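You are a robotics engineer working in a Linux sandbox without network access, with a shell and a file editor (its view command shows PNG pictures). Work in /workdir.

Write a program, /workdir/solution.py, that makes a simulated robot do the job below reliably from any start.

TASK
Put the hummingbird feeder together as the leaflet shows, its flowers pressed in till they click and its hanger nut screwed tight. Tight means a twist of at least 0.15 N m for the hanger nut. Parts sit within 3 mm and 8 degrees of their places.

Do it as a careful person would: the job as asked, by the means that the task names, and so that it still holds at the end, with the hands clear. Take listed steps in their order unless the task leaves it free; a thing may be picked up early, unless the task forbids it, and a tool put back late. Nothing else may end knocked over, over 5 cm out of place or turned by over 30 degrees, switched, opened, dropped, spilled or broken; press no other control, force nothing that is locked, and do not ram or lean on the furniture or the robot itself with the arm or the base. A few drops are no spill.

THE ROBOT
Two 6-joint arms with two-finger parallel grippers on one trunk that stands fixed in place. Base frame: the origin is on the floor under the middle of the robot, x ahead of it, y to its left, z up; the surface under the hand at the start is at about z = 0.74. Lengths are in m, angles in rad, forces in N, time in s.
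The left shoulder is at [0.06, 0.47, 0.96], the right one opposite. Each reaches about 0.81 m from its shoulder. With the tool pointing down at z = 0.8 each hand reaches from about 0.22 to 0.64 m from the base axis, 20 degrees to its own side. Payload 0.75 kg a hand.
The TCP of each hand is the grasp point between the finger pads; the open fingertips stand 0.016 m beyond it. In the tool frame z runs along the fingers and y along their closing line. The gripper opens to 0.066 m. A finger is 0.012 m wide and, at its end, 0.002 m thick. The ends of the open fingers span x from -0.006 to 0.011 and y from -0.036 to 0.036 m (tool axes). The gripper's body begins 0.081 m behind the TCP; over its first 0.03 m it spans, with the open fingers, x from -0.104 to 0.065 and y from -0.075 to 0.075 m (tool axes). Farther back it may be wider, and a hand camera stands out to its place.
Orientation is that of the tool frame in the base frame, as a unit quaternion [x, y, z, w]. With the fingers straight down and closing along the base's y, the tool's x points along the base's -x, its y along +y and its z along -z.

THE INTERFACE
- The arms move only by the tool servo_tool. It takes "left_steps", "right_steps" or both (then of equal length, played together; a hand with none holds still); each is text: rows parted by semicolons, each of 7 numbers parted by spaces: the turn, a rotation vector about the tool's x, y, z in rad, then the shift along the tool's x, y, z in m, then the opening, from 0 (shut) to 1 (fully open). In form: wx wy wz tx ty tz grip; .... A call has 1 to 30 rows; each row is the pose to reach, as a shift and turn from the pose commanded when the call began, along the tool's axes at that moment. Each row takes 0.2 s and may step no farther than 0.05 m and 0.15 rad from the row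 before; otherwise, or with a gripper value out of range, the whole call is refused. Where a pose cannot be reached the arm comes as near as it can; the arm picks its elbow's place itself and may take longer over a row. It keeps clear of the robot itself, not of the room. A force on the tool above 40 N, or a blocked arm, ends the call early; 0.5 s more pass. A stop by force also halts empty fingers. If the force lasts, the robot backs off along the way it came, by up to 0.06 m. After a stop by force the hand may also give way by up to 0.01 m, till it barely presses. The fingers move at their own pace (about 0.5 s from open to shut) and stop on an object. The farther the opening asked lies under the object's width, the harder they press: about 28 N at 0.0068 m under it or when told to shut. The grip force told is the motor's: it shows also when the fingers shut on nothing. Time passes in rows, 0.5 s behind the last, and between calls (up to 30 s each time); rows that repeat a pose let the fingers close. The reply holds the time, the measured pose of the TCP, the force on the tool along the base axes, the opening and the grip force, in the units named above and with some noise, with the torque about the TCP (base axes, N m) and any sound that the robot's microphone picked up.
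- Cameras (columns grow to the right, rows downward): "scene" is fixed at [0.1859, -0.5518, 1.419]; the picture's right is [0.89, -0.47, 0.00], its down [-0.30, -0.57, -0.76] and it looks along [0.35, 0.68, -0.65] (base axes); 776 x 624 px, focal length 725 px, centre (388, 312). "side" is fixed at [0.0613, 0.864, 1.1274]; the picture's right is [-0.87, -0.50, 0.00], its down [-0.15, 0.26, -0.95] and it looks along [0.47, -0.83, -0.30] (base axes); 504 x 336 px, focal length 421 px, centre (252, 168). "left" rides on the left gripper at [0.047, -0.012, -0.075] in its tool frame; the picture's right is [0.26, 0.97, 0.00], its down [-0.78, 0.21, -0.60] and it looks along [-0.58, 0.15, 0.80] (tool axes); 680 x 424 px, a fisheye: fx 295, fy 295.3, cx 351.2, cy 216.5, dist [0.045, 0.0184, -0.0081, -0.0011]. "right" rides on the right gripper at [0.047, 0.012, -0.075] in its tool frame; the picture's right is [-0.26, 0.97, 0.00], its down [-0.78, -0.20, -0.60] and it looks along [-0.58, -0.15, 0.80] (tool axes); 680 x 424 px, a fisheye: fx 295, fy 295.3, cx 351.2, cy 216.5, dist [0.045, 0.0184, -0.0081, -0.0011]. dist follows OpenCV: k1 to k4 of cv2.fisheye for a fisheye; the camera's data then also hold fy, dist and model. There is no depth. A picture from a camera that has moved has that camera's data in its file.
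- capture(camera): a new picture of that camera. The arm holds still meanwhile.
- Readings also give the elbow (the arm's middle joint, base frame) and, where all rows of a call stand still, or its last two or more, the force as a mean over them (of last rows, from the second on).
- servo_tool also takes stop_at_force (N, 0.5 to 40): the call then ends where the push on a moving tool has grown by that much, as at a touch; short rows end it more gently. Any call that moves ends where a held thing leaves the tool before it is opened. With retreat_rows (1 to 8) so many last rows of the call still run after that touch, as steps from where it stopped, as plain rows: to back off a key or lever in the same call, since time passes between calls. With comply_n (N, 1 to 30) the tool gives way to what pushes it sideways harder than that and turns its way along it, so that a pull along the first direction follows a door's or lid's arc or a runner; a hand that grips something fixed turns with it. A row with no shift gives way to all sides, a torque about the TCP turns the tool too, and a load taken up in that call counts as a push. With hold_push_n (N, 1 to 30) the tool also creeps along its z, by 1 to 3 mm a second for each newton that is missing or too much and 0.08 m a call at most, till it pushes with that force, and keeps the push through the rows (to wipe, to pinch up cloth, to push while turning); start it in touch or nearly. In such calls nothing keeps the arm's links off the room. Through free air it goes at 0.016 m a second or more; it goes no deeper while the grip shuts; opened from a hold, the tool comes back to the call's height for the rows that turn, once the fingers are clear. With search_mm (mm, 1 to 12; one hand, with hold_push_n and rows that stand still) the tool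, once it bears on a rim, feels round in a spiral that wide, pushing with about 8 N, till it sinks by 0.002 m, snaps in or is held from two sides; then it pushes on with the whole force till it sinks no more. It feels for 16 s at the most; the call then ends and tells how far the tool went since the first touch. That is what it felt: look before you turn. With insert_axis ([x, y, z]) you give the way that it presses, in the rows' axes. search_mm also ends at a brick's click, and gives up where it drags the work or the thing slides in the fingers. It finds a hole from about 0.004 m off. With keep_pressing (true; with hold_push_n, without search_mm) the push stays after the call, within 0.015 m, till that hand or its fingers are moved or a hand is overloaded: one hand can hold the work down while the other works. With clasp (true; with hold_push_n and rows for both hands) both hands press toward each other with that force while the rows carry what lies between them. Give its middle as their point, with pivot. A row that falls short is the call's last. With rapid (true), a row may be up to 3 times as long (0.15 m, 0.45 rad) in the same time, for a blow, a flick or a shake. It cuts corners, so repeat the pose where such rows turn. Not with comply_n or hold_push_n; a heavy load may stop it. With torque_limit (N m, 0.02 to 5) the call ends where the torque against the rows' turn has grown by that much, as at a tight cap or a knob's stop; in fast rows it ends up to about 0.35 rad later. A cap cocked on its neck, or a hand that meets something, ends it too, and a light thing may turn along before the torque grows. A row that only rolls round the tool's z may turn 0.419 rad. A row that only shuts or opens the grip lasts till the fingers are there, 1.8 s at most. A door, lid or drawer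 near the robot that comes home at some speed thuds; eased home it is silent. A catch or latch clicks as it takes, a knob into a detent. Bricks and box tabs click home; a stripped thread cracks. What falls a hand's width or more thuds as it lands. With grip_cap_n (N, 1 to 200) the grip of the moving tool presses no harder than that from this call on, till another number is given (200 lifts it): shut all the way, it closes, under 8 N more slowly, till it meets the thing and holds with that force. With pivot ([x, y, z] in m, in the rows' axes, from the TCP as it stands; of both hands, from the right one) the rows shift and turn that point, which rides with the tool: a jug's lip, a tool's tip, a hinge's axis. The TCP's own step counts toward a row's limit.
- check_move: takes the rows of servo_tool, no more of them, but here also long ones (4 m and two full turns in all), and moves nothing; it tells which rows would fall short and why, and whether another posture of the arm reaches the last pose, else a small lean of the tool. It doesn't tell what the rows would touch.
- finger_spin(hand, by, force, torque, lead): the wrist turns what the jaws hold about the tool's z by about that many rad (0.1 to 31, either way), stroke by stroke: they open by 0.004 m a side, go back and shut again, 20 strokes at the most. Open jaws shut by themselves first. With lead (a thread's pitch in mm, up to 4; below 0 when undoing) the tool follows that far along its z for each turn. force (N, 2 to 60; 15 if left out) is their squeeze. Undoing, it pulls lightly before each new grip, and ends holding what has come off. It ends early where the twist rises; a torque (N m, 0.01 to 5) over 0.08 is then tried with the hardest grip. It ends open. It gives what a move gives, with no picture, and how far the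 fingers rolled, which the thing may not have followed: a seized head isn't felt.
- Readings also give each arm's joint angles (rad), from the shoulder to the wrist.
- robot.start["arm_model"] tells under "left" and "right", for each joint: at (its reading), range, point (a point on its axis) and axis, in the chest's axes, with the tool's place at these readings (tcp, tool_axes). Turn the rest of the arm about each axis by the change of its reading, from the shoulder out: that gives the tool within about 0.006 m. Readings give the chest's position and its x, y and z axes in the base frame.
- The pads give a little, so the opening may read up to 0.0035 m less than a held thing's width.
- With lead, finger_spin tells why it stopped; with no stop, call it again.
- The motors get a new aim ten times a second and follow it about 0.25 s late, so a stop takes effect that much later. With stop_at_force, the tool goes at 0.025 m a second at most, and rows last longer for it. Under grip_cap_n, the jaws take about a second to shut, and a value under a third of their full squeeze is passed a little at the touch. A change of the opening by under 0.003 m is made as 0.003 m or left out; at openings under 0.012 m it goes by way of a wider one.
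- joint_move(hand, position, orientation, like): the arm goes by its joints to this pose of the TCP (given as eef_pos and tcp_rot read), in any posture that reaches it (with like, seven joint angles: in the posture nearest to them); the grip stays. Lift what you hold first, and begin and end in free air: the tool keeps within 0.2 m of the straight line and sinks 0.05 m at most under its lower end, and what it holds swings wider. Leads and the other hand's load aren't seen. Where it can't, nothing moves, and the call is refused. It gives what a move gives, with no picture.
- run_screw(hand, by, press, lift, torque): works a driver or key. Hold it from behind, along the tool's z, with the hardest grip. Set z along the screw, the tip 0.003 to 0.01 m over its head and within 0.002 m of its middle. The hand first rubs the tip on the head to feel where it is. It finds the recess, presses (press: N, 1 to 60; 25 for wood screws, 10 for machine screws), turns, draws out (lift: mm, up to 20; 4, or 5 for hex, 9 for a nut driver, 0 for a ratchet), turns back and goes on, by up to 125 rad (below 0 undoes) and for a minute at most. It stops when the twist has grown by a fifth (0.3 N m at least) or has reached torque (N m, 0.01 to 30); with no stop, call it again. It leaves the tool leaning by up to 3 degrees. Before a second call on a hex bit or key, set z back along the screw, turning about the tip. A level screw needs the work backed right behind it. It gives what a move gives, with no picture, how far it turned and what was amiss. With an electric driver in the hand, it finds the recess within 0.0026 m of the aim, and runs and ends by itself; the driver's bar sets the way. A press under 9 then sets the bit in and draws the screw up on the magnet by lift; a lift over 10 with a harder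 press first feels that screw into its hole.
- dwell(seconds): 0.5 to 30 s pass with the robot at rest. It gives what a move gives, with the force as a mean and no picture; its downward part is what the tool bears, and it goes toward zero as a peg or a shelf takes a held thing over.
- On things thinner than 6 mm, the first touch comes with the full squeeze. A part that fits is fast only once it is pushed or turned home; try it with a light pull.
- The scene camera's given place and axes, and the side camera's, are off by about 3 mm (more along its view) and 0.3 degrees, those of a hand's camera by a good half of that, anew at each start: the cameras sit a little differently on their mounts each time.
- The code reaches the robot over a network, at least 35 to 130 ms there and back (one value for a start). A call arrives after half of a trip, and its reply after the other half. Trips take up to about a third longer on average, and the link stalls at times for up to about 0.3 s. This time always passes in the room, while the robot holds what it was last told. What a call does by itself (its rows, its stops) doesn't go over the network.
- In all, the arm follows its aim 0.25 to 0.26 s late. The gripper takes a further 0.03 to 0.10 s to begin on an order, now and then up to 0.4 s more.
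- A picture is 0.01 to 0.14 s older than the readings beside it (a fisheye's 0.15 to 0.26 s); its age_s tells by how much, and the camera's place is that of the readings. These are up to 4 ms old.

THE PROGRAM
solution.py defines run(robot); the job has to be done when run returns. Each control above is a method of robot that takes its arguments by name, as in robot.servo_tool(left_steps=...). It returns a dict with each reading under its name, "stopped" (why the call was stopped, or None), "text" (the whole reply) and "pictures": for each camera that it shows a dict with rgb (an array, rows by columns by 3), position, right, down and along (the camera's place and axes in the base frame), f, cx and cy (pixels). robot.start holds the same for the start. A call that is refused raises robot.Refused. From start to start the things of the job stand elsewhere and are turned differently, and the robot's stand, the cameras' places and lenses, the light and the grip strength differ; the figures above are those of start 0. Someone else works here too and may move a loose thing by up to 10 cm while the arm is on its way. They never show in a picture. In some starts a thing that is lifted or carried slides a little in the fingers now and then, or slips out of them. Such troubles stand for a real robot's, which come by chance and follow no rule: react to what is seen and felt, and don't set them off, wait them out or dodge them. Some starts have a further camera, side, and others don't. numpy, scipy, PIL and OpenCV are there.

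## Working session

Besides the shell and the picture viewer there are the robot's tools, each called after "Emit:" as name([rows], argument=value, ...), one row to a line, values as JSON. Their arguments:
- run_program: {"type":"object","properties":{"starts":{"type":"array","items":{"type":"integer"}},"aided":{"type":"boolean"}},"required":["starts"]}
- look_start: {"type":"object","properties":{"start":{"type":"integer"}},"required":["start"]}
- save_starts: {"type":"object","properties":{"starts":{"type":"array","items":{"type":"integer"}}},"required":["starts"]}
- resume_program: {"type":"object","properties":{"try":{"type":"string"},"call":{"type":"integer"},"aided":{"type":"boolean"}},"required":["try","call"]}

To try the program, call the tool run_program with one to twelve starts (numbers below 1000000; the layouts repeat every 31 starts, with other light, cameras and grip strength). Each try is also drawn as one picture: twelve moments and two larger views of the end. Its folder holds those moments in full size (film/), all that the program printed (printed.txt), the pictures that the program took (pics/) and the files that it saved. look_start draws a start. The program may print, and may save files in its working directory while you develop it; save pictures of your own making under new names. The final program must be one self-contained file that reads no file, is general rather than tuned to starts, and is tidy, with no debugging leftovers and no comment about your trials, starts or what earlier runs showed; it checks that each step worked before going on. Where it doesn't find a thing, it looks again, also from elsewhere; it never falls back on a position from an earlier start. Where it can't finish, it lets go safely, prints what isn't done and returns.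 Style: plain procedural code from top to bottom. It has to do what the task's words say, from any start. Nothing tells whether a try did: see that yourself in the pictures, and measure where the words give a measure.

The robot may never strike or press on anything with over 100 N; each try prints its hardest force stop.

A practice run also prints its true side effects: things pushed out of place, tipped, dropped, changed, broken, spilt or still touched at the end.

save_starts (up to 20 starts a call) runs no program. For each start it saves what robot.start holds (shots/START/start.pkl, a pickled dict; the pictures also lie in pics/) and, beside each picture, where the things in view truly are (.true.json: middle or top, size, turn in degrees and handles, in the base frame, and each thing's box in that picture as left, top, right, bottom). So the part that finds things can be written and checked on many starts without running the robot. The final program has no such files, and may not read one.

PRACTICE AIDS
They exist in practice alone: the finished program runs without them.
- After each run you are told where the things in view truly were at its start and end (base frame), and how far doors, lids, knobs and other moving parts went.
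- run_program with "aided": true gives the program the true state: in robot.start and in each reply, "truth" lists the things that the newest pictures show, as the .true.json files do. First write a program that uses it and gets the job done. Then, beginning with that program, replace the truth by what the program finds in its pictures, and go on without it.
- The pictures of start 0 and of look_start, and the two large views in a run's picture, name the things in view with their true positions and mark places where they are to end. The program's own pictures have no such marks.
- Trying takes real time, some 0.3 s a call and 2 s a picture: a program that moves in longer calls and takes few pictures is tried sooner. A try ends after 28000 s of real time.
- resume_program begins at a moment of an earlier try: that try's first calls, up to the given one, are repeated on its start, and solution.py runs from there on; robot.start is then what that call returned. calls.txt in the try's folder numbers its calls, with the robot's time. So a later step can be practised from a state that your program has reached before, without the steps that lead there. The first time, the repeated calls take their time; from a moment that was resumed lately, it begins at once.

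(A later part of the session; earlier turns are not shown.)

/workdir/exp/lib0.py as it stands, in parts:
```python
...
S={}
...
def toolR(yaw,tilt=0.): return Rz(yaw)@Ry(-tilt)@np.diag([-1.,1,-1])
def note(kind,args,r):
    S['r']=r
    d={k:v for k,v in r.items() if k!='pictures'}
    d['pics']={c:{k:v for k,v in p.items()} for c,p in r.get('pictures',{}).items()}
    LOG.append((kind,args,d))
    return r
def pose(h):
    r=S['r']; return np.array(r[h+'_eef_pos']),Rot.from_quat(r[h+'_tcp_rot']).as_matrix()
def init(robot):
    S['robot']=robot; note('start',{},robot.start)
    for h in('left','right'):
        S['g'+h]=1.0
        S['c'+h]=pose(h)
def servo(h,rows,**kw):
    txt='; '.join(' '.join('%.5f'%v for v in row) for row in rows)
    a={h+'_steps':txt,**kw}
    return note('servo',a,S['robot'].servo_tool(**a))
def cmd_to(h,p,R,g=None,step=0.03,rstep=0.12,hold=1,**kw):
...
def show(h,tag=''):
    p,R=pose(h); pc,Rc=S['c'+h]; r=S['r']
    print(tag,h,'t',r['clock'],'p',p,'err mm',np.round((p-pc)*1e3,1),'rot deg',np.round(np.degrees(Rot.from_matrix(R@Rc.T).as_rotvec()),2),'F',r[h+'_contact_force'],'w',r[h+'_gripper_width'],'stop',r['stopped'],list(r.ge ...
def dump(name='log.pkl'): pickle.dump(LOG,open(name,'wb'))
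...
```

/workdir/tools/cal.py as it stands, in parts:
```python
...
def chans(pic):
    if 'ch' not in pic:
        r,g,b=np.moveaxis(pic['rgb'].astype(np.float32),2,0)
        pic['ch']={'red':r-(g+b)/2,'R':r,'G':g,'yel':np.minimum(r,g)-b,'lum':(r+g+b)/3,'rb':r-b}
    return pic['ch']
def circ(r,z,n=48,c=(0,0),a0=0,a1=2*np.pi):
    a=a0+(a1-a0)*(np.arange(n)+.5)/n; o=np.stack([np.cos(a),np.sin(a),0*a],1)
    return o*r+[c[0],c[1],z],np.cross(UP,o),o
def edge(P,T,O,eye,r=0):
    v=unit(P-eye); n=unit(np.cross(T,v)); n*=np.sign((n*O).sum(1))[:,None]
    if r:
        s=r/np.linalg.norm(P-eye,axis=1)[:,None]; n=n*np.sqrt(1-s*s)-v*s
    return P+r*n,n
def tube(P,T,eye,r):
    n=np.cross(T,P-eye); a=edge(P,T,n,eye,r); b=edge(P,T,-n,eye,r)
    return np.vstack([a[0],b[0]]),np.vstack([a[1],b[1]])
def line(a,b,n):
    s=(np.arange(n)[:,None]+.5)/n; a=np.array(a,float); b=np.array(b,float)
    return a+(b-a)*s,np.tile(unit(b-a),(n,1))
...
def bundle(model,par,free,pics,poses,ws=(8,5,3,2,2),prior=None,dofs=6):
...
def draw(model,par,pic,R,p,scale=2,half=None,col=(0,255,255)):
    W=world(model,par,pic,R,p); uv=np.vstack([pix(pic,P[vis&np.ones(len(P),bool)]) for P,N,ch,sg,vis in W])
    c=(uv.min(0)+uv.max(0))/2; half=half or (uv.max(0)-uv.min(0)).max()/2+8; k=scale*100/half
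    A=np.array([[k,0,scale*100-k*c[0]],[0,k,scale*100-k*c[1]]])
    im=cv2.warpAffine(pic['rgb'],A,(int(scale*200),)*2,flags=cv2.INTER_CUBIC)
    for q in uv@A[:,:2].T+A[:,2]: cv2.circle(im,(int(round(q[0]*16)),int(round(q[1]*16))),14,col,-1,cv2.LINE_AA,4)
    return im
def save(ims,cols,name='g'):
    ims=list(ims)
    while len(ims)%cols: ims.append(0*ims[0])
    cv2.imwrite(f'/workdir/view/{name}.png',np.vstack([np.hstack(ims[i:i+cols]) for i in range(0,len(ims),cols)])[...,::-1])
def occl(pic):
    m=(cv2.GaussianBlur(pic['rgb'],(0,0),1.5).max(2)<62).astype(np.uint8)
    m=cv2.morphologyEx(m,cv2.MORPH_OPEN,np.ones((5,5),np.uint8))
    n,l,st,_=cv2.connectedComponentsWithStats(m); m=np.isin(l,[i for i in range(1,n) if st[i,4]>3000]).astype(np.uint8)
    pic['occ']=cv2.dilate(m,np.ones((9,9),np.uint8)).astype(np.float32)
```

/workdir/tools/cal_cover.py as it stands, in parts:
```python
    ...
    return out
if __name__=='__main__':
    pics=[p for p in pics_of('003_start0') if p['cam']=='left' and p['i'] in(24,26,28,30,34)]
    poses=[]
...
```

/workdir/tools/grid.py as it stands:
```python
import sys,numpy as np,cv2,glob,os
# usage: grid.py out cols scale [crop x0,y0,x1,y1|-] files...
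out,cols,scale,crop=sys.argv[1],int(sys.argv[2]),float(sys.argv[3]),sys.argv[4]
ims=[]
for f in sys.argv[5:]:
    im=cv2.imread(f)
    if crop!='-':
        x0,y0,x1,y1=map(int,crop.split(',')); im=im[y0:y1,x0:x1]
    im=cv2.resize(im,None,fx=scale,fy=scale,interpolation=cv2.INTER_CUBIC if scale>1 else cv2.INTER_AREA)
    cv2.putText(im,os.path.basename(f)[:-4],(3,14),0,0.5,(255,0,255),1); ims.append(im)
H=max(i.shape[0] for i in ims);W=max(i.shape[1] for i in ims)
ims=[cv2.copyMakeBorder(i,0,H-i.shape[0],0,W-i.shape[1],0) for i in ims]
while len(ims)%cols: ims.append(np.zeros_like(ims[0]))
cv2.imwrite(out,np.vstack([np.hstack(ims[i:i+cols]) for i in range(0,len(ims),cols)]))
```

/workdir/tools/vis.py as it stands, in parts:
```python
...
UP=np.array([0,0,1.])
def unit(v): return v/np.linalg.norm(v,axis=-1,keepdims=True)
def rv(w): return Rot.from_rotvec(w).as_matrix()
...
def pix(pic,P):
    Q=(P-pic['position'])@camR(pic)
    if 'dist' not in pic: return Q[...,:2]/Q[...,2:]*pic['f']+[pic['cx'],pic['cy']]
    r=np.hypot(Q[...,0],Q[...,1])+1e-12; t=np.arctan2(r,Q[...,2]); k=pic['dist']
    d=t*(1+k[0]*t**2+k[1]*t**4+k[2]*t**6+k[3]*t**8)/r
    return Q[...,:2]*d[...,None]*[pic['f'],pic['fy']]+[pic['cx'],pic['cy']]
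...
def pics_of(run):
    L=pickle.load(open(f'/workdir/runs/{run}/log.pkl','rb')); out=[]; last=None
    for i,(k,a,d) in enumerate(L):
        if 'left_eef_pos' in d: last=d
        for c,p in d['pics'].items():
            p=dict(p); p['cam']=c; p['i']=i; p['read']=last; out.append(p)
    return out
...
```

View /workdir/view/g.png

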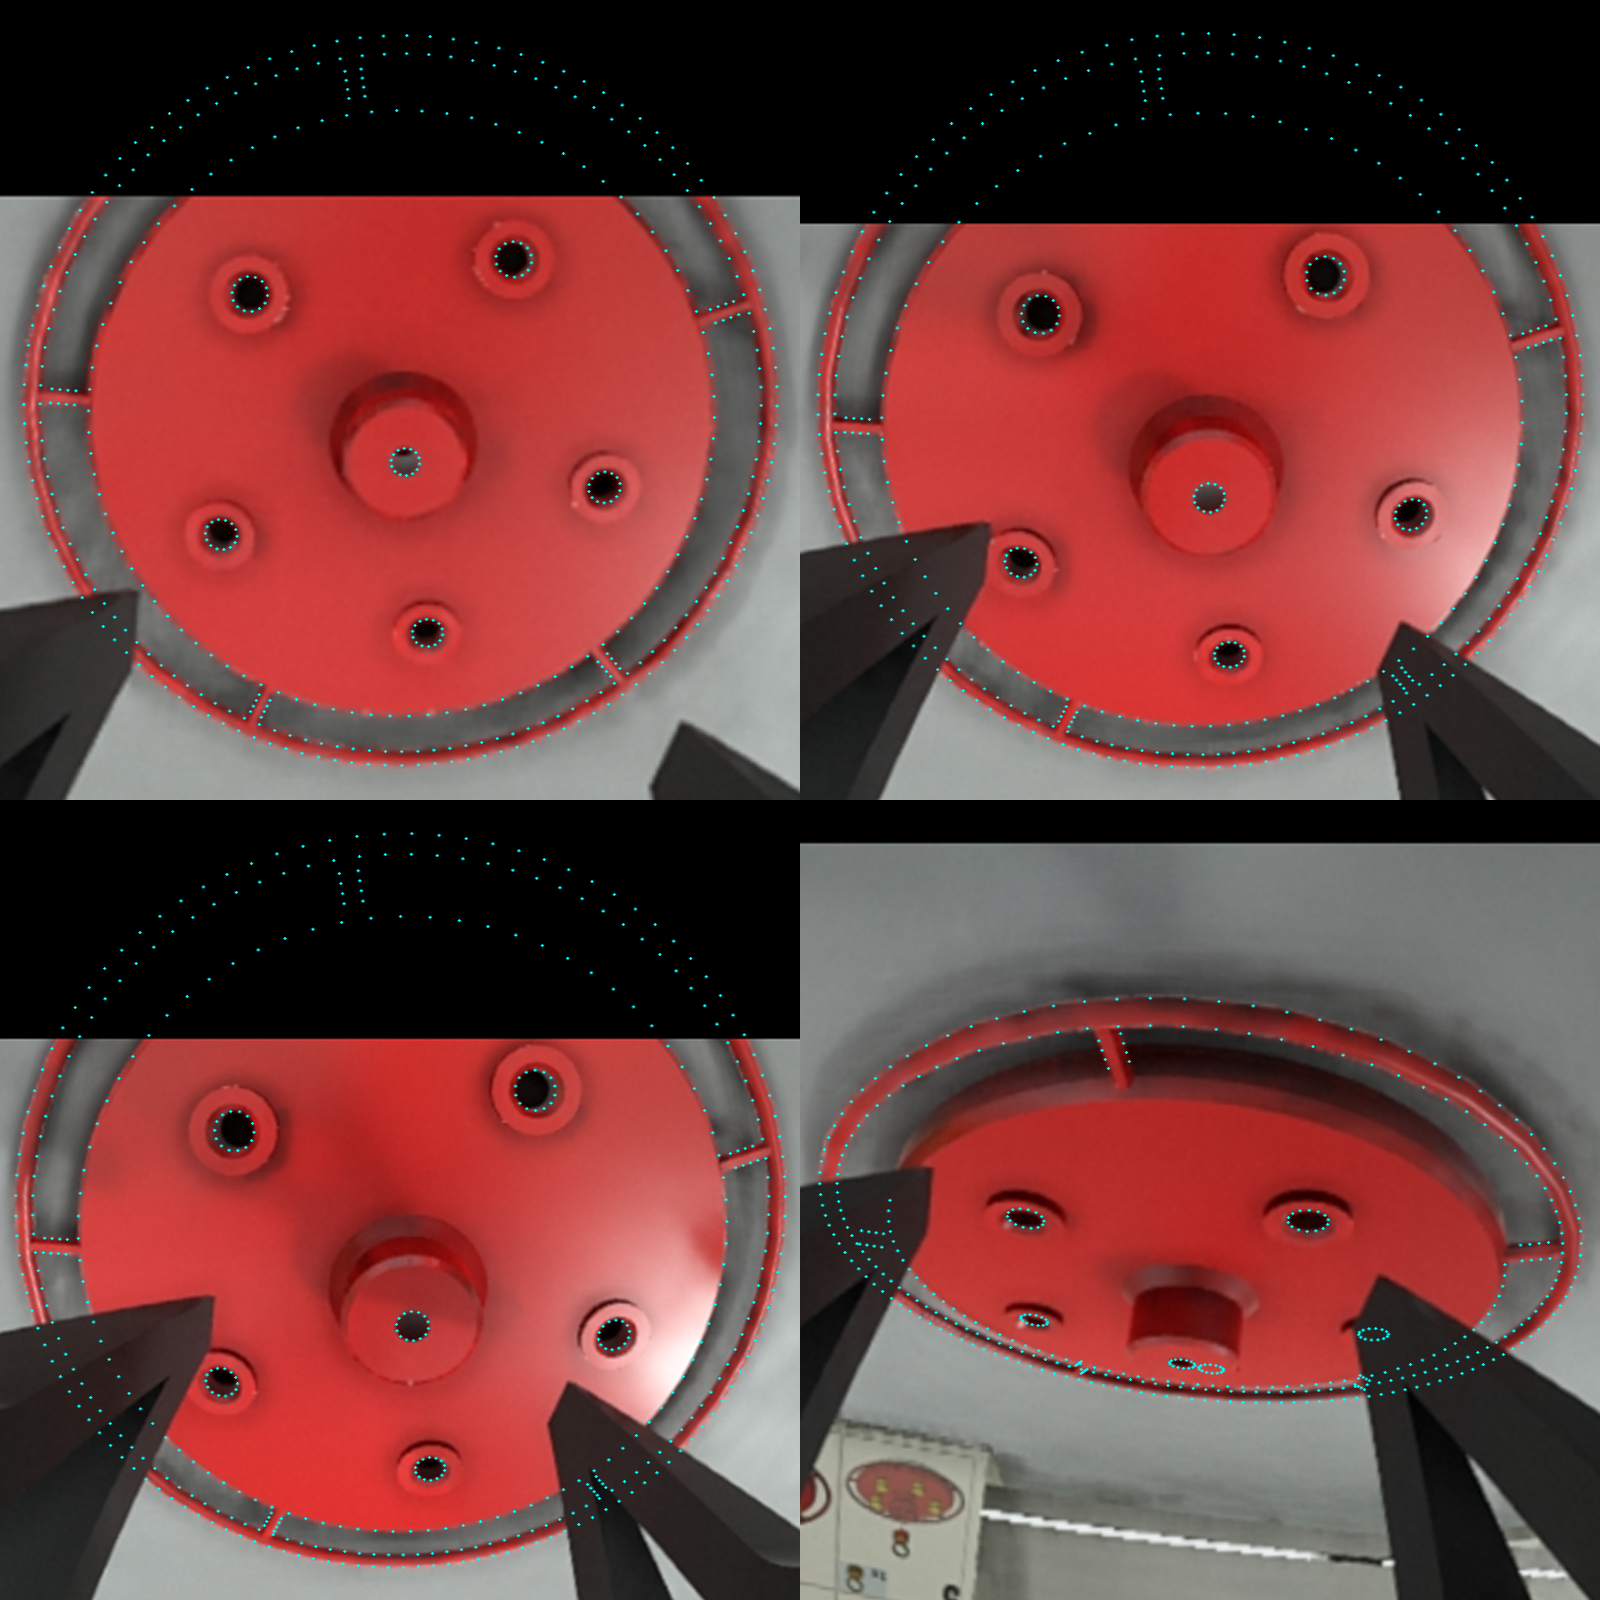

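```bash
cd /workdir
cat > tools/cal_dish.py <<'E'
from cal import *
par=dict(Ro=.0785,Ri=.076,zr=.036,rr=.003,zt=.098,zp=.04,Rf=.05,zf=.002)
def model(q,eye):
    out=[]
    P,T,O=circ(q['Ro'],q['zr'],90); out.append((edge(P,T,O,eye),'lum',1,True))
    P,T,O=circ(q['Rf'],q['zf'],60); out.append((edge(P,T,O,eye),'lum',-1,True))
    P,T=line(UP*.047,UP*.092,16); out.append((tube(P,T,eye,q['rr']),'rb',1,True))
    P,T,O=circ(.0018,q['zt'],5,a0=np.arctan2(-eye[1],-eye[0])-.6,a1=np.arctan2(-eye[1],-eye[0])+.6); out.append((edge(P,T,O,eye),'rb',1,True))
    P,T,O=circ(q['rr'],q['zp'],5,a0=np.arctan2(eye[1],eye[0])-.6,a1=np.arctan2(eye[1],eye[0])+.6); out.append((edge(P,T,O,eye),'rb',1,True))
    return out
if __name__=='__main__':
    pics=[p for p in pics_of('003_start0') if p['cam']=='left' and p['i'] in(34,36,38,40,42,44)]
    pts={34:[(279,283),(286,232),(287,212)],36:[(323,213),(326,158),(328,143)],38:[(333,237),(338,143),(341,118)],40:[(335,255),(344,174),(346,152)],42:[(343,258),(349,177),(354,145)],44:[(325,197),(329,148),(331,133)]}
    poses=[]
    for pic in pics:
        occl(pic); U=pts[pic['i']]; X=np.array([[0,0,.097],[0,0,.04],[0,0,.003]]); p0=np.array([.535,.095,.74])
        s=least_squares(lambda x:np.r_[(pix(pic,X@(rv(x[:3])).T+p0+x[3:])-U).ravel(),x[:3]*40,x[3:]*[100,100,500]],np.zeros(6))
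        poses.append((rv(s.x[:3]),p0+s.x[3:]))
    par,poses=bundle(model,par,['zr','Rf'],pics,poses,(14,10,6,4))
    par,poses=bundle(model,par,['zr','rr','zp','Rf','zf'],pics,poses,(4,3,2,2))
    print({k:round(float(v)*1e3,2) for k,v in par.items()})
    for pic,(R,p) in zip(pics,poses): print(pic['i'],np.round((p-[.535,.095,.74])*1e3,1),np.round(np.degrees(R[:2,2]),2))
    save([draw(model,par,pic,R,p,2.5,col=(255,0,255)) for pic,(R,p) in zip(pics,poses)],3)
E
cd tools; time python3 cal_dish.py
```

```text
median res px 0.14666074419162467 n 1046
median res px 0.10368252694890834 n 1038
{'Ro': 78.5, 'Ri': 76.0, 'zr': 34.08, 'rr': 2.49, 'zt': 98.0, 'zp': 34.23, 'Rf': 52.23, 'zf': -0.53}
34 [7.6 2.6 0.6] [2.33 2.59]
36 [-2.2 -2.6  1.3] [2.35 2.2 ]
38 [-0.3  0.2  1.6] [2.64 2.56]
40 [ 7.4 10.5 -1.3] [2.55 2.9 ]
42 [10.4 14.1 -3.5] [2.46 3.14]
44 [-2.5  0.1 -0.3] [2.71 2.61]
real	0m20.243s
user	0m26.614s
sys	0m0.280s
```

View /workdir/view/g.png

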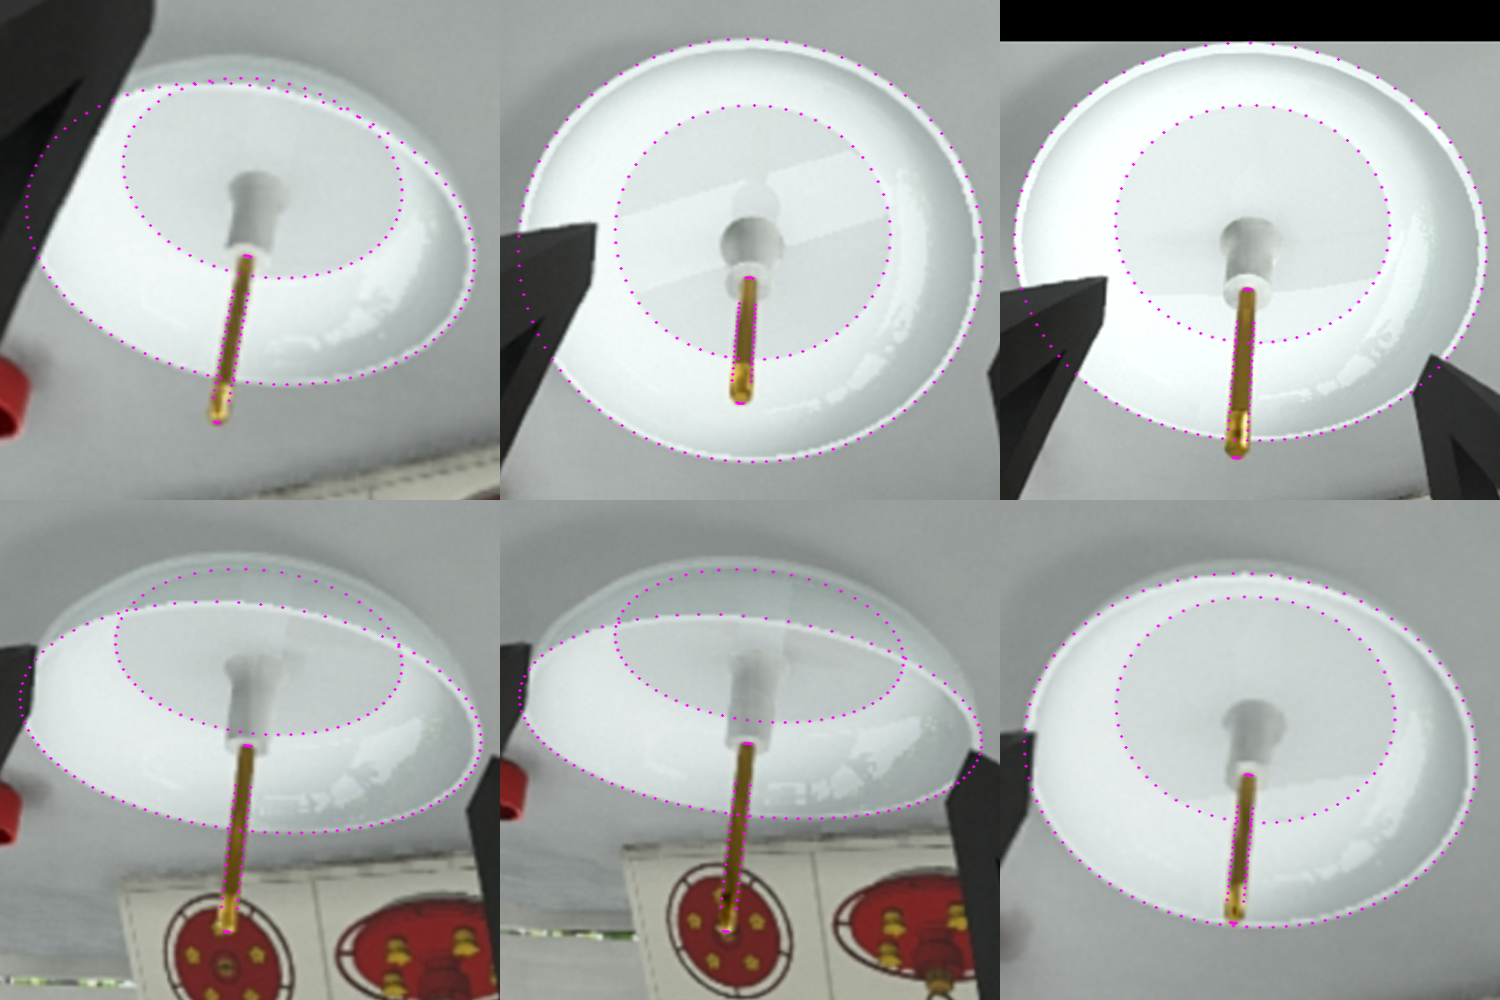

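```bash
cd /workdir
cat > tools/cal_flower.py <<'E'
from cal import *
par=dict(r0=.0112,a1=.0014,a2=0.,zt=.024,za=0.,rb=.0085,zb=.009,rh=.001,zh=.016,L=.119,W=.025,H=.018,ph=0.,pitch=.047)
def petal(q,n=60):
    def f(a): 
        r=q['r0']+q['a1']*np.cos(5*a)+q['a2']*np.cos(10*a); b=a+q['ph']*10
        return np.stack([r*np.cos(b),r*np.sin(b),q['zt']+q['za']*np.cos(5*a)],1)
    a=np.arange(n)*2*np.pi/n; P=f(a); T=unit(f(a+.01)-f(a-.01)); return P,T,np.cross(T,UP)
def inside(q,X):
    r=np.hypot(X[...,0],X[...,1]); a=np.arctan2(X[...,1],X[...,0])-q['ph']*10; z=X[...,2]
    top=q['r0']+q['a1']*np.cos(5*a)+q['a2']*np.cos(10*a)
    s=np.clip((z-.018)/(q['zt']-.018),0,1)
    return (z>q['zb'])&(z<q['zt'])&(r<q['rb']+(top-q['rb'])*s)
def rim(q,e,eye):
    P,N=e; X=(P+N*.0007)[:,None]+unit(P-eye)[:,None]*np.linspace(-.03,.03,121)[None,:,None]
    return ~inside(q,X).any(1)
VIS={}
def flower(q,eye,key):
    out=[]
    es=[edge(*petal(q),eye),edge(*circ(q['rb'],q['zb'],30),eye),tube(*line(UP*.0095,UP*.017,5),eye,q['rb'])]
    for j,e in enumerate(es):
        k=(key,j,tuple(np.round(eye*300)))
        if k not in VIS: VIS[k]=rim(q,e,eye)
        out.append((e,'ys',1,VIS[k]))
    return out
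def model(q,eye):
    out=[]
    for k in range(-2,3):
        c=np.array([k*q['pitch'],0,.009])
        out+=[((P+c,N),ch,s,v) for (P,N),ch,s,v in flower(q,eye-c,k)]
    L,W,H=q['L'],q['W'],q['H']
    for a,b,o in(((-L,W),(L,W),(0,1)),((-L,-W),(L,-W),(0,-1)),((L,-W),(L,W),(1,0)),((-L,-W),(-L,W),(-1,0))):
        o=np.array([*o,0.]); P,T=line([*a,H],[*b,H],30 if o[0]==0 else 10); far=((eye-P)@o)<0
        out.append((edge(P,T,o+UP*0,eye),'rb',1,far))
    return out
def prep(pic):
    occl(pic); c=chans(pic); r,g,b=np.moveaxis(pic['rgb'].astype(np.float32),2,0); c['ys']=150*(g-b)/(g+b+10)
if __name__=='__main__':
    pics=[p for p in pics_of('003_start0') if p['cam']=='right' and p['i'] in(2,4,6,8,10)]
    pts={2:[(367,173),(432,161),None,(552,134),(601,130)],4:[(348,155),(457,133),(554,117),(625,107),None],6:[(337,155),(470,125),(578,111),(652,101),None],8:[(329,183),None,(548,126),(621,113),None],10:[(331,81),(422,90),(493,102),(548,113),(592,124)]}
    poses=[]
    for pic in pics:
        prep(pic); U=[u for u in pts[pic['i']] if u]; X=np.array([[.047*(2-k),0,.033] for k,u in enumerate(pts[pic['i']]) if u]); p0=np.array([.479,-.155,.74]); R0=rv(UP*np.radians(-92))
        s=least_squares(lambda x:np.r_[(pix(pic,X@(rv(x[:3])@R0).T+p0+x[3:])-U).ravel(),x[:3]*40,x[3:]*200],np.zeros(6))
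        poses.append((rv(s.x[:3])@R0,p0+s.x[3:]))
    import sys
    par['ph']=float(sys.argv[1])*np.pi/1800
    par,poses=bundle(model,par,['ph'],pics,poses,(10,6))
    par,poses=bundle(model,par,['ph','r0','a1','a2','za','rb','zb','H'],pics,poses,(4,3,2))
    print({k:round(float(v)*1e3,2) for k,v in par.items()},par['ph']*1800/np.pi)
    for pic,(R,p) in zip(pics,poses): print(pic['i'],np.round((p-p0)*1e3,1),np.round(np.degrees(R[:2,2]),2),np.degrees(np.arctan2(R[1,0],R[0,0])))
    one=lambda q,eye:[((P+[.094,0,.009],N),ch,s,v) for (P,N),ch,s,v in flower(q,eye-[.094,0,.009],9)]
    save([draw(model,par,pic,R,p,2,col=(255,0,255)) for pic,(R,p) in list(zip(pics,poses))[1:]]+[draw(one,par,pic,R,p,2,col=(255,0,255)) for pic,(R,p) in list(zip(pics,poses))[1:]],4)
E
cd tools; time python3 cal_flower.py 0
```

```text
median res px 0.3958903293714128 n 1582
median res px 0.3003998186150248 n 1611
{'r0': 11.73, 'a1': 1.57, 'a2': -0.11, 'zt': 24.0, 'za': -0.13, 'rb': 8.3, 'zb': 9.46, 'rh': 1.0, 'zh': 16.0, 'L': 119.0, 'W': 25.0, 'H': 17.88, 'ph': -32.22, 'pitch': 47.0} -18.462180547658736
2 [-5.6  1.8  0.6] [ 0.57 -0.59] -91.02807112145969
4 [-3.7 -0.8  1.7] [ 1.17 -0.82] -90.98885435297254
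6 [-1.3 -5.8 -1.3] [0.7  0.73] -91.42259686666404
8 [ 5.3 -9.6 -1.3] [-0.75  1.98] -92.30750598888096
10 [-3.8 -3.1 -0.6] [0.97 0.04] -91.25803197837185
real	0m37.014s
user	0m40.221s
sys	0m0.251s
```

View /workdir/view/g.png

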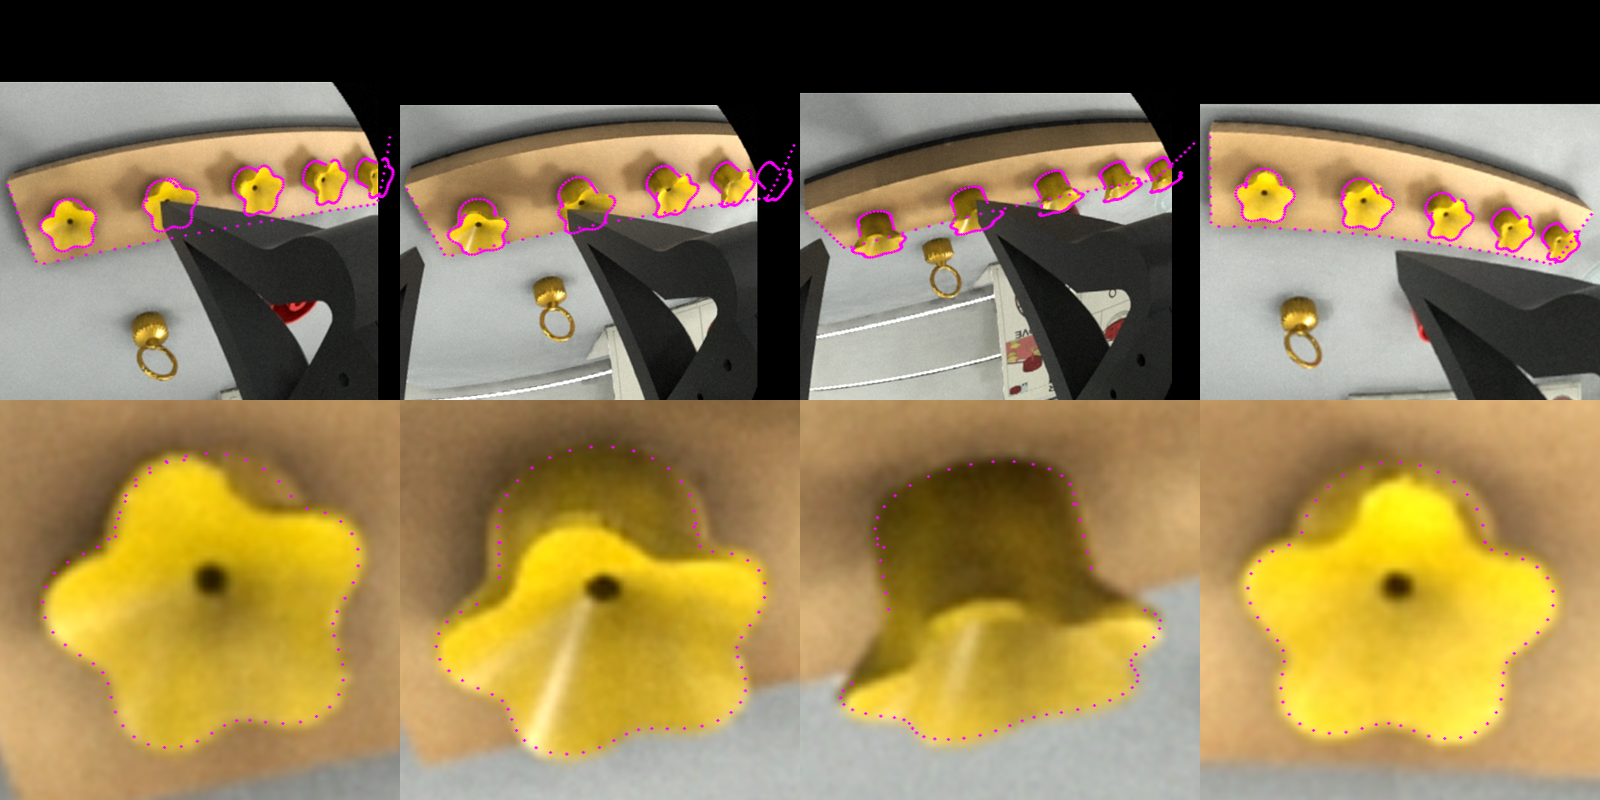

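```bash
cd /workdir
cat > tools/cal_cn.py <<'E'
from cal import *
cpar=dict(Ro=.0245,Ri=.0225,H=.028,Rb=.0235,rt=.007,zt=.028,rh=.0033,zb=0.)
def cup(q,eye):
    out=[]
    P,T,O=circ(q['Ro'],q['H'],48); far=((eye-P)*O).sum(1)<0; out.append((edge(P,T,O,eye),'red',1,far))
    P,T,O=circ(q['Ri'],q['H'],48); out.append((edge(P,T,O,eye),'R',-1,True))
    P,T,O=circ(q['Rb'],q['zb'],48); near=((eye-P)*O).sum(1)>0.01; out.append((edge(P,T,O,eye),'red',1,near))
    for s in np.linspace(.1,.9,6): out.append((tube(np.array([[0,0,s*q['H']]]),UP[None],eye,q['Rb']+s*(q['Ro']-q['Rb'])),'red',1,True))
    P,T,O=circ(q['rt'],q['zt'],20); out.append((edge(P,T,O,eye),'R',1,True))
    P,T,O=circ(q['rh'],q['zt'],12); out.append((edge(P,T,O,eye),'R',-1,True))
    return out
npar=dict(rb=.0133,hb=.015,Rr=.014,rr=.002,zr=.037,zb=0.,rn=.004,rbb=.013)
def nut(q,eye):
    out=[]
    a=np.linspace(-1,np.pi+1,30); o=np.stack([np.cos(a),0*a,np.sin(a)],1); T=np.cross([0,1.,0],o)
    out.append((tube(o*q['Rr']+UP*q['zr'],T,eye,q['rr']),'rb',1,True))
    P,T,O=circ(q['rbb'],q['zb'],48); near=((eye-P)*O).sum(1)>0.02; out.append((edge(P,T,O,eye),'rb',1,near))
    P,T=line(UP*.003,UP*.013,6); out.append((tube(P,T,eye,q['rb']),'rb',1,True))
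    P,T,O=circ(q['rb'],q['hb'],48); far=(((eye-P)*O).sum(1)<-0.01)&(abs(np.cross(unit(eye*[1,1,0]),O)[:,2])>.6); out.append((edge(P,T,O,eye),'rb',1,far))
    return out
def start(pic,X,U,p0,R0):
    s=least_squares(lambda x:np.r_[(pix(pic,np.array(X)@(rv(x[:3])@R0).T+p0+x[3:])-U).ravel(),x[:3]*200,x[3:]*[100,100,2000]],np.zeros(6))
    return rv(s.x[:3])@R0,p0+s.x[3:]
if __name__=='__main__':
    A={p['i']:p for p in pics_of('003_start0') if p['cam']=='right'}
    for p in A.values(): occl(p)
    ims=[]
    pts={12:(521,127),14:(537,107),16:(343,75),18:(343,137)}; pics=[A[i] for i in pts]; p0=np.array([.571,-.108,.74])
    poses=[start(A[i],[[0,0,.028]],[u],p0,np.eye(3)) for i,u in pts.items()]
    par,poses=bundle(cup,cpar,['zt'],pics,poses,(8,5))
    par,poses=bundle(cup,par,['Ri','Rb','rt','zt','rh','zb'],pics,poses,(4,3,2))
    print({k:round(float(v)*1e3,2) for k,v in par.items()})
    for pic,(R,p) in zip(pics,poses): print(pic['i'],np.round((p-p0)*1e3,1),np.round(np.degrees(R[:2,2]),2))
    ims+=[draw(cup,par,pic,R,p,2) for pic,(R,p) in zip(pics,poses)]
    pts={12:(344,147),14:(336,146),16:(121,93),18:(76,167)}; pics=[A[i] for i in pts]; p0=np.array([.583,-.219,.74])
    poses=[start(A[i],[[0,0,.037]],[u],p0,rv(UP*np.radians(-119))) for i,u in pts.items()]
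    par,poses=bundle(nut,npar,['zr'],pics,poses,(8,5))
    par,poses=bundle(nut,par,['rb','hb','rr','zb','rbb'],pics,poses,(4,3,2))
    print({k:round(float(v)*1e3,2) for k,v in par.items()})
    for pic,(R,p) in zip(pics,poses): print(pic['i'],np.round((p-p0)*1e3,1),np.round(np.degrees(R[:2,2]),2),np.degrees(np.arctan2(R[1,0],R[0,0])))
    ims+=[draw(nut,par,pic,R,p,2) for pic,(R,p) in zip(pics,poses)]
    save(ims,4)
E
cd tools; time python3 cal_cn.py
```

```text
median res px 0.41122146800671366 n 553
median res px 0.09974146569851476 n 555
{'Ro': 24.5, 'Ri': 21.91, 'H': 28.0, 'Rb': 23.29, 'rt': 7.84, 'zt': 30.05, 'rh': 3.22, 'zb': 5.34}
12 [-1.2  0.2 -5.6] [1.26 0.31]
14 [ 4.2 -5.9 -8. ] [0.04 1.73]
16 [ 2.8 -4.6 -6.1] [0.68 0.96]
18 [ 4.3 -4.6 -4.7] [0.37 0.9 ]
median res px 0.39329050148629396 n 450
median res px 0.1278839715355413 n 449
{'rb': 13.56, 'hb': 13.65, 'Rr': 14.0, 'rr': 1.7, 'zr': 36.9, 'zb': -0.34, 'rn': 4.0, 'rbb': 13.32}
12 [ 4.8 -1.9 -7.6] [1.3  0.36] -116.7719022566674
14 [ 7.8 -8.4 -3.7] [-0.38  1.82] -118.00123127228575
16 [ 8.1 -8.6 -5.8] [0.74 0.64] -117.09595478404344
18 [ 8.4 -8.5 -2.3] [-0.05  0.98] -117.10394567880589
real	0m16.302s
user	0m22.667s
sys	0m0.203s
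```

View /workdir/view/g.png

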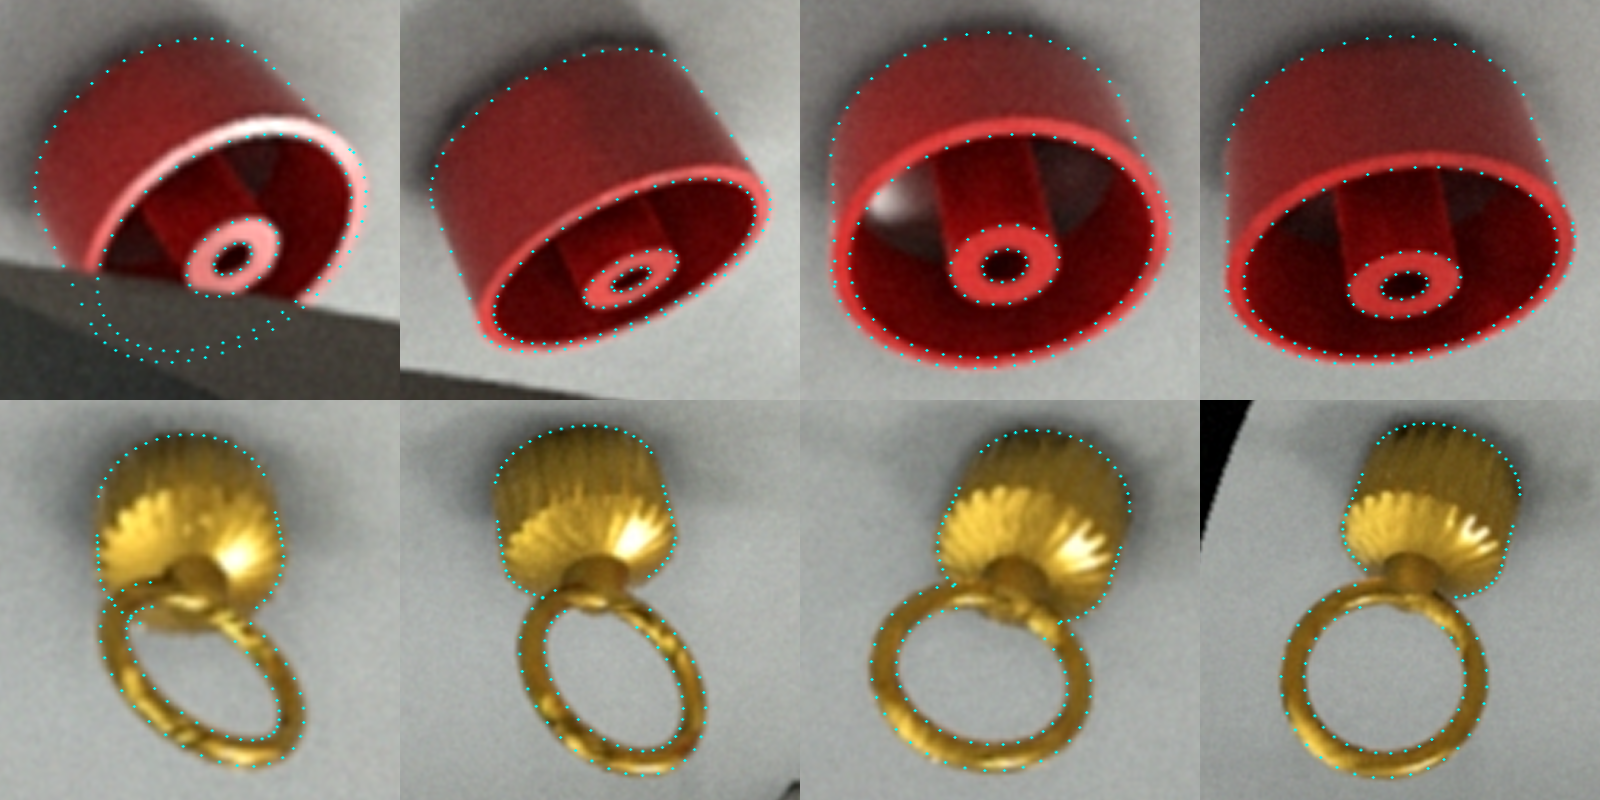

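```bash
cd /workdir
cat > tools/kin.py <<'E'
from vis import *
J=[0,1,3,4,5,6]
def fk(m,q,chest=np.array([0,0,.96])):
    R=np.eye(3); t=np.zeros(3); A=[];Pp=[]
    for j,a in zip(J,q):
        ax=unit(np.array(m['axis'][j])); pt=np.array(m['point'][j])
        A.append(R@ax); Pp.append(R@pt+t); Q=rv(ax*(a-m['at'][j]))
        t=R@(pt-Q@pt)+t; R=R@Q
    p=R@m['tcp']+t; A=np.array(A)
    return p+chest,R@Rot.from_matrix(np.array(m['tool_axes']).T).as_matrix(),np.vstack([np.cross(A,p-np.array(Pp)).T,A.T])
def ik(m,p,R,q):
    q=np.array(q,float)
    for _ in range(40):
        p0,R0,Jc=fk(m,q); e=np.r_[p-p0,Rot.from_matrix(R@R0.T).as_rotvec()]
        if abs(e).max()<1e-6: break
        d=np.linalg.solve(Jc.T@Jc+1e-6*np.eye(6),Jc.T@e); q+=d/max(1,abs(d).max()/.3)
    return q,abs(e).max()
E
cd tools; python3 - <<'E'
from kin import *
np.set_printoptions(precision=1,suppress=True,linewidth=200)
L=pickle.load(open('/workdir/runs/003_start0/log.pkl','rb'))
M=L[0][2]['arm_model']
for h,rng in(('right',range(1,23)),('left',range(23,31))):
    d=L[0][2]; pc=np.array(d[h+'_eef_pos']); Rc=Rot.from_quat(d[h+'_tcp_rot']).as_matrix(); ql=np.array(d[h+'_joint angles'])[J]
    for i in rng:
        k,a,d=L[i]
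        if k!='servo': continue
        row=np.array(a[h+'_steps'].split(';')[-1].split(),float); pc=pc+Rc@row[3:6]; Rc=Rc@rv(row[:3])
        qm=np.array(d[h+'_joint angles'])[J]; p,R,Jc=fk(M[h],qm)
        qc,_=ik(M[h],pc,Rc,qm); tau=Jc.T@np.r_[d[h+'_contact_force'],d[h+'_torque']]
        print(h[0],'fkerr',(p-d[h+'_eef_pos'])*1e3,'dq',np.sign(qm-ql).astype(int),'e mrad',(qc-qm)*1e3,'tau*10',-tau*10); ql=qm
h='left'
for i in range(47,91,1):
    k,a,d=L[i]
    if k!='servo': continue
    qm=np.array(d[h+'_joint angles'])[J]; p,R,Jc=fk(M[h],qm); tau=Jc.T@np.r_[d[h+'_contact_force'],d[h+'_torque']]
    if i%3==0: print(np.round(qm*1e3),-tau*10)
print(np.array(L[41][2]['left_joint angles']).round(2).tolist())
E
```

```text
r fkerr [ 0.2 -0.2 -0.2] dq [-1  1  1  1 -1 -1] e mrad [-1.6  6.3  7.9 -9.4 -2.   4.5] tau*10 [-1.  15.  12.2 -0.5  1.4 -0.7]
r fkerr [ 0.2 -0.2 -0.3] dq [-1  1 -1  1 -1 -1] e mrad [ -2.8   2.9  -5.5 -11.5  -4.2   5.3] tau*10 [  1.   -6.3 -29.8   0.  -18.9  -0.9]
r fkerr [ 0.1 -0.1 -0.4] dq [ 1 -1  1 -1 -1  1] e mrad [  5.4 -17.4  11.8 -21.1  -6.4  21.5] tau*10 [-1.2 -3.7 19.2  0.8 11.  -0.1]
r fkerr [-0.3  0.4 -0.3] dq [ 1 -1  1 -1 -1  1] e mrad [  0.9   3.9  12.9 -24.8   9.9  23.6] tau*10 [-4.4 11.1 13.1  2.3  1.   0.2]
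r fkerr [ 0.   0.  -0.2] dq [-1 -1 -1  1  1 -1] e mrad [ -5.  -14.8 -12.9 -13.2   4.5   4.4] tau*10 [ -3.3 -20.3 -13.2  -1.5  -1.8  -0.4]
r fkerr [-0.1  0.  -0.3] dq [-1  1 -1  1  1 -1] e mrad [ -4.4   4.2  -9.7 -12.4   1.1   4.8] tau*10 [ -0.3 -10.8 -31.6  -1.3 -17.2  -0.9]
r fkerr [ 0.1 -0.5 -0.1] dq [ 1 -1  1 -1 -1  1] e mrad [  2.5 -15.9  13.1 -63.4  -6.1  56.4] tau*10 [ 1.3 -8.  13.   0.9  3.8  0.4]
r fkerr [ 0.1  0.1 -0.1] dq [ 1  1 -1  1  1 -1] e mrad [-1.4  1.2 -2.3  0.5 -9.5 -8.8] tau*10 [ -0.   -7.9 -30.   -0.3 -15.3  -0.5]
r fkerr [ 0.3 -0.6 -0.2] dq [ 1  1 -1 -1 -1  1] e mrad [  2.5   0.6  -1.9  -4.4 -13.2   0.8] tau*10 [  2.9  -3.  -25.6   1.1 -14.6   0.7]
r fkerr [ 0.4 -0.3  0. ] dq [ 1 -1  1 -1  1  1] e mrad [  2.  -20.4  12.1  -6.3  -5.6   6. ] tau*10 [ 5.  -6.9 23.8  1.7 14.   0.3]
r fkerr [-0.3  0.4 -0.5] dq [ 1 -1 -1  1  1  1] e mrad [ -6.5 -17.7  -3.3   2.6  -3.9   1.7] tau*10 [ -4.8 -15.8 -11.8  -1.5   0.6   0.9]
l fkerr [-0.1 -0.2 -0.1] dq [-1 -1  1  1 -1 -1] e mrad [ -0.5  -0.8   8.9 -16.7  -6.9   2.6] tau*10 [-0.7  9.8 14.8 -0.9  4.6 -0.7]
l fkerr [0.3 0.1 0.1] dq [ 0  1  1  1 -1 -1] e mrad [ -0.5   4.   12.1 -18.6  -8.8   5.6] tau*10 [ 0.1 13.9 13.3 -0.8  2.3 -1.1]
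l fkerr [-0.1  0.2  0.1] dq [ 0  1  1  1 -1 -1] e mrad [ -0.5   4.7  10.5 -20.6  -9.9   7.5] tau*10 [-1.5 15.  10.8 -1.3  0.7 -0.7]
l fkerr [ 0.  -0.  -0.1] dq [ 1 -1  1 -1 -1  1] e mrad [ -0.6  -7.7   7.4  17.8   4.1 -26.9] tau*10 [-3.9 -3.2 15.9  2.7  0.5  0.4]
[ 867.  555. 1044.   26. 1637.  344.] [  1.  -15.7 -18.8   1.2  -7.9  -0. ]
[ 867.  555. 1035.   26. 1639.  344.] [  1.1  -9.  -19.5   0.6 -12.2  -0.7]
[ 867.  555. 1035.   26. 1637.  344.] [-0.2  7.9 21.8 -0.7 15.1 -0.6]
[ 867.  553. 1047.   26. 1632.  344.] [ 3.2  7.7 31.4  1.4 24.   0.7]
[ 869.  548. 1061.   26. 1627.  344.] [ 1.5 -8.9 10.2  1.2 14.8  0.6]
[ 869.  543. 1070.   26. 1623.  344.] [-1.5  8.5 34.  -1.1 25.8 -0.3]
[ 867.  536. 1082.   26. 1620.  344.] [-2.7 -9.6  6.6 -1.2 11.9 -1.1]
[ 867.  534. 1077.   26. 1625.  344.] [  0.3 -16.5 -19.4   1.   -7.5   0.4]
[ 867.  534. 1058.   26. 1632.  344.] [  2.4  -9.5 -21.    1.7 -14.    0.7]
[ 869.  536. 1051.   26. 1637.  344.] [ 2.3 -2.2 -6.6  1.5 -4.7  0.7]
[ 869.  536. 1047.   26. 1644.  344.] [  1.1 -11.6 -24.    1.3 -14.7   0.7]
[ 869.  538. 1038.   28. 1648.  344.] [ 2.2  1.6  0.2  1.1 -1.3  0.5]
[ 869.  538. 1045.   28. 1637.  346.] [-0.6 10.6 15.9  0.1  7.9  0.6]
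[ 869.  538. 1056.   28. 1627.  346.] [2.  4.1 3.1 1.  0.  0.6]
[0.65, 0.33, 0.0, 2.11, 0.4, 0.05, -0.4]
```

```bash
cd /workdir
cat > exp/lib1.py <<'E'
J=[0,1,3,4,5,6]
def unit(v): return v/np.linalg.norm(v,axis=-1,keepdims=True)
def rv(w): return Rot.from_rotvec(w).as_matrix()
def fk(m,q,chest=np.array([0,0,.96])):
    R=np.eye(3); t=np.zeros(3); A=[];Pp=[]
    for j,a in zip(J,q):
        ax=unit(np.array(m['axis'][j])); pt=np.array(m['point'][j])
        A.append(R@ax); Pp.append(R@pt+t); Q=rv(ax*(a-m['at'][j]))
        t=R@(pt-Q@pt)+t; R=R@Q
    p=R@m['tcp']+t; A=np.array(A)
    return p+chest,R@Rot.from_matrix(np.array(m['tool_axes']).T).as_matrix(),np.vstack([np.cross(A,p-np.array(Pp)).T,A.T])
def cap(c):
    r=S['r']; x=note('cap',{'camera':c},S['robot'].capture(camera=c)); S['r']=r; return x
def rel(h,d,w=(0,0,0),amps=(),rep=1,band=(4,14,14,8,8,6),**kw):
    p,R=pose(h); base=np.r_[R.T@w,R.T@d]
    Jc=fk(S['robot'].start['arm_model'][h],np.array(S['r'][h+'_joint angles'])[J])[2]
    e=Jc@(np.array(band)*1e-3); e=np.r_[R.T@e[3:],R.T@e[:3]]
    rows=[list(base)+[S['g'+h]]]
    for i,a in enumerate(amps): rows+=[list(base+e*a*(-1)**i)+[S['g'+h]]]*rep
    rows+=[rows[0]]
    return servo(h,rows,**kw)
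def go(h,p,R,g=None,n=2,**kw):
    for i in range(n):
        S['c'+h]=pose(h); r=cmd_to(h,p,R,g,**kw)
    return r
E
cat > exp/e2.py <<'E'
def run(robot):
    init(robot); np.set_printoptions(precision=1,suppress=True,linewidth=200)
    try:
        D=np.radians
        h='left'
        for yaw in (0,-45,-90,-135,-90,0,45,90,135,0):
            go(h,[0.42,0.371,0.85],toolR(D(yaw))); cap(h)
        for w in ([15,0,0],[-15,0,0],[0,15,0],[0,-15,0]):
            go(h,[0.42,0.371,0.85],rv(D(w))@toolR(0)); cap(h)
        go(h,[0.33,0.2,0.95],toolR(0))
        for h in('left','right'):
            for g in (0.7,0.35,0.0,1.0):
                S['g'+h]=g; servo(h,[[0]*6+[g]]*4); cap(h); print(h,g,S['r'][h+'_gripper_width'],S['r'][h+'_gripper_force'])
        go('left',[0.33,0.4,0.95],toolR(0))
        h='right'; go(h,[0.44,-0.01,0.87],toolR(D(50),D(25))); print(S['r']['right_joint angles'])
        steps=np.array([[2,0,0],[0,2,0],[0,0,-3],[-2,0,0],[0,-2,0],[0,0,3],[1,-1,0],[-1,-1,-1],[0,2,1]])*1e-3
        for name,amps,rep in(('none',(),1),('A',np.linspace(1.4,.3,12),2),('B',np.linspace(2.2,.4,14),1),('C',np.linspace(1.3,.4,6),2),('D',np.linspace(3,.3,28),1)):
            rel(h,np.zeros(3),amps=amps,rep=rep); E=[]; t0=time.time()
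            for d in steps:
                p0=pose(h)[0]; rel(h,d,amps=amps,rep=rep); E.append((pose(h)[0]-p0-d)*1e3)
                if name in('none','A'): cap(h)
            print(name,'rms',np.sqrt((np.array(E)**2).mean(0)),'max',abs(np.array(E)).max(0),'wall',time.time()-t0)
        go(h,[0.33,-0.25,0.95],toolR(0))
        h='left'; R=toolR(D(-38),D(12))
        go(h,[0.535,0.095,0.90],R); cap(h); go(h,[0.535,0.095,0.815],R,n=3); show(h); cap(h)
        S['gleft']=0; r=servo(h,[[0]*7]*5); show(h); print(r['left_gripper_force']); cap(h)
        rel(h,np.array([0,0,.025])); show(h); cap(h)
        p,Rr=pose(h); go(h,[0.34,0.10,p[2]],R,step=.015); show(h); cap(h); print(S['r']['left_joint angles'])
        r=servo(h,[[0,0,0]+list(pose(h)[1].T@[0,0,-.005*i])+[0] for i in range(1,9)],stop_at_force=8); print(r['text']); cap(h)
        S['gleft']=1; servo(h,[[0]*6+[1]]*4); cap(h); p,R=pose(h); go(h,p+[0,0,.12],R); cap(h); print(cap('scene')['truth'])
    finally:
        dump()
E
cat exp/lib0.py exp/lib1.py exp/e2.py > solution.py
```

```text
(no output)
```

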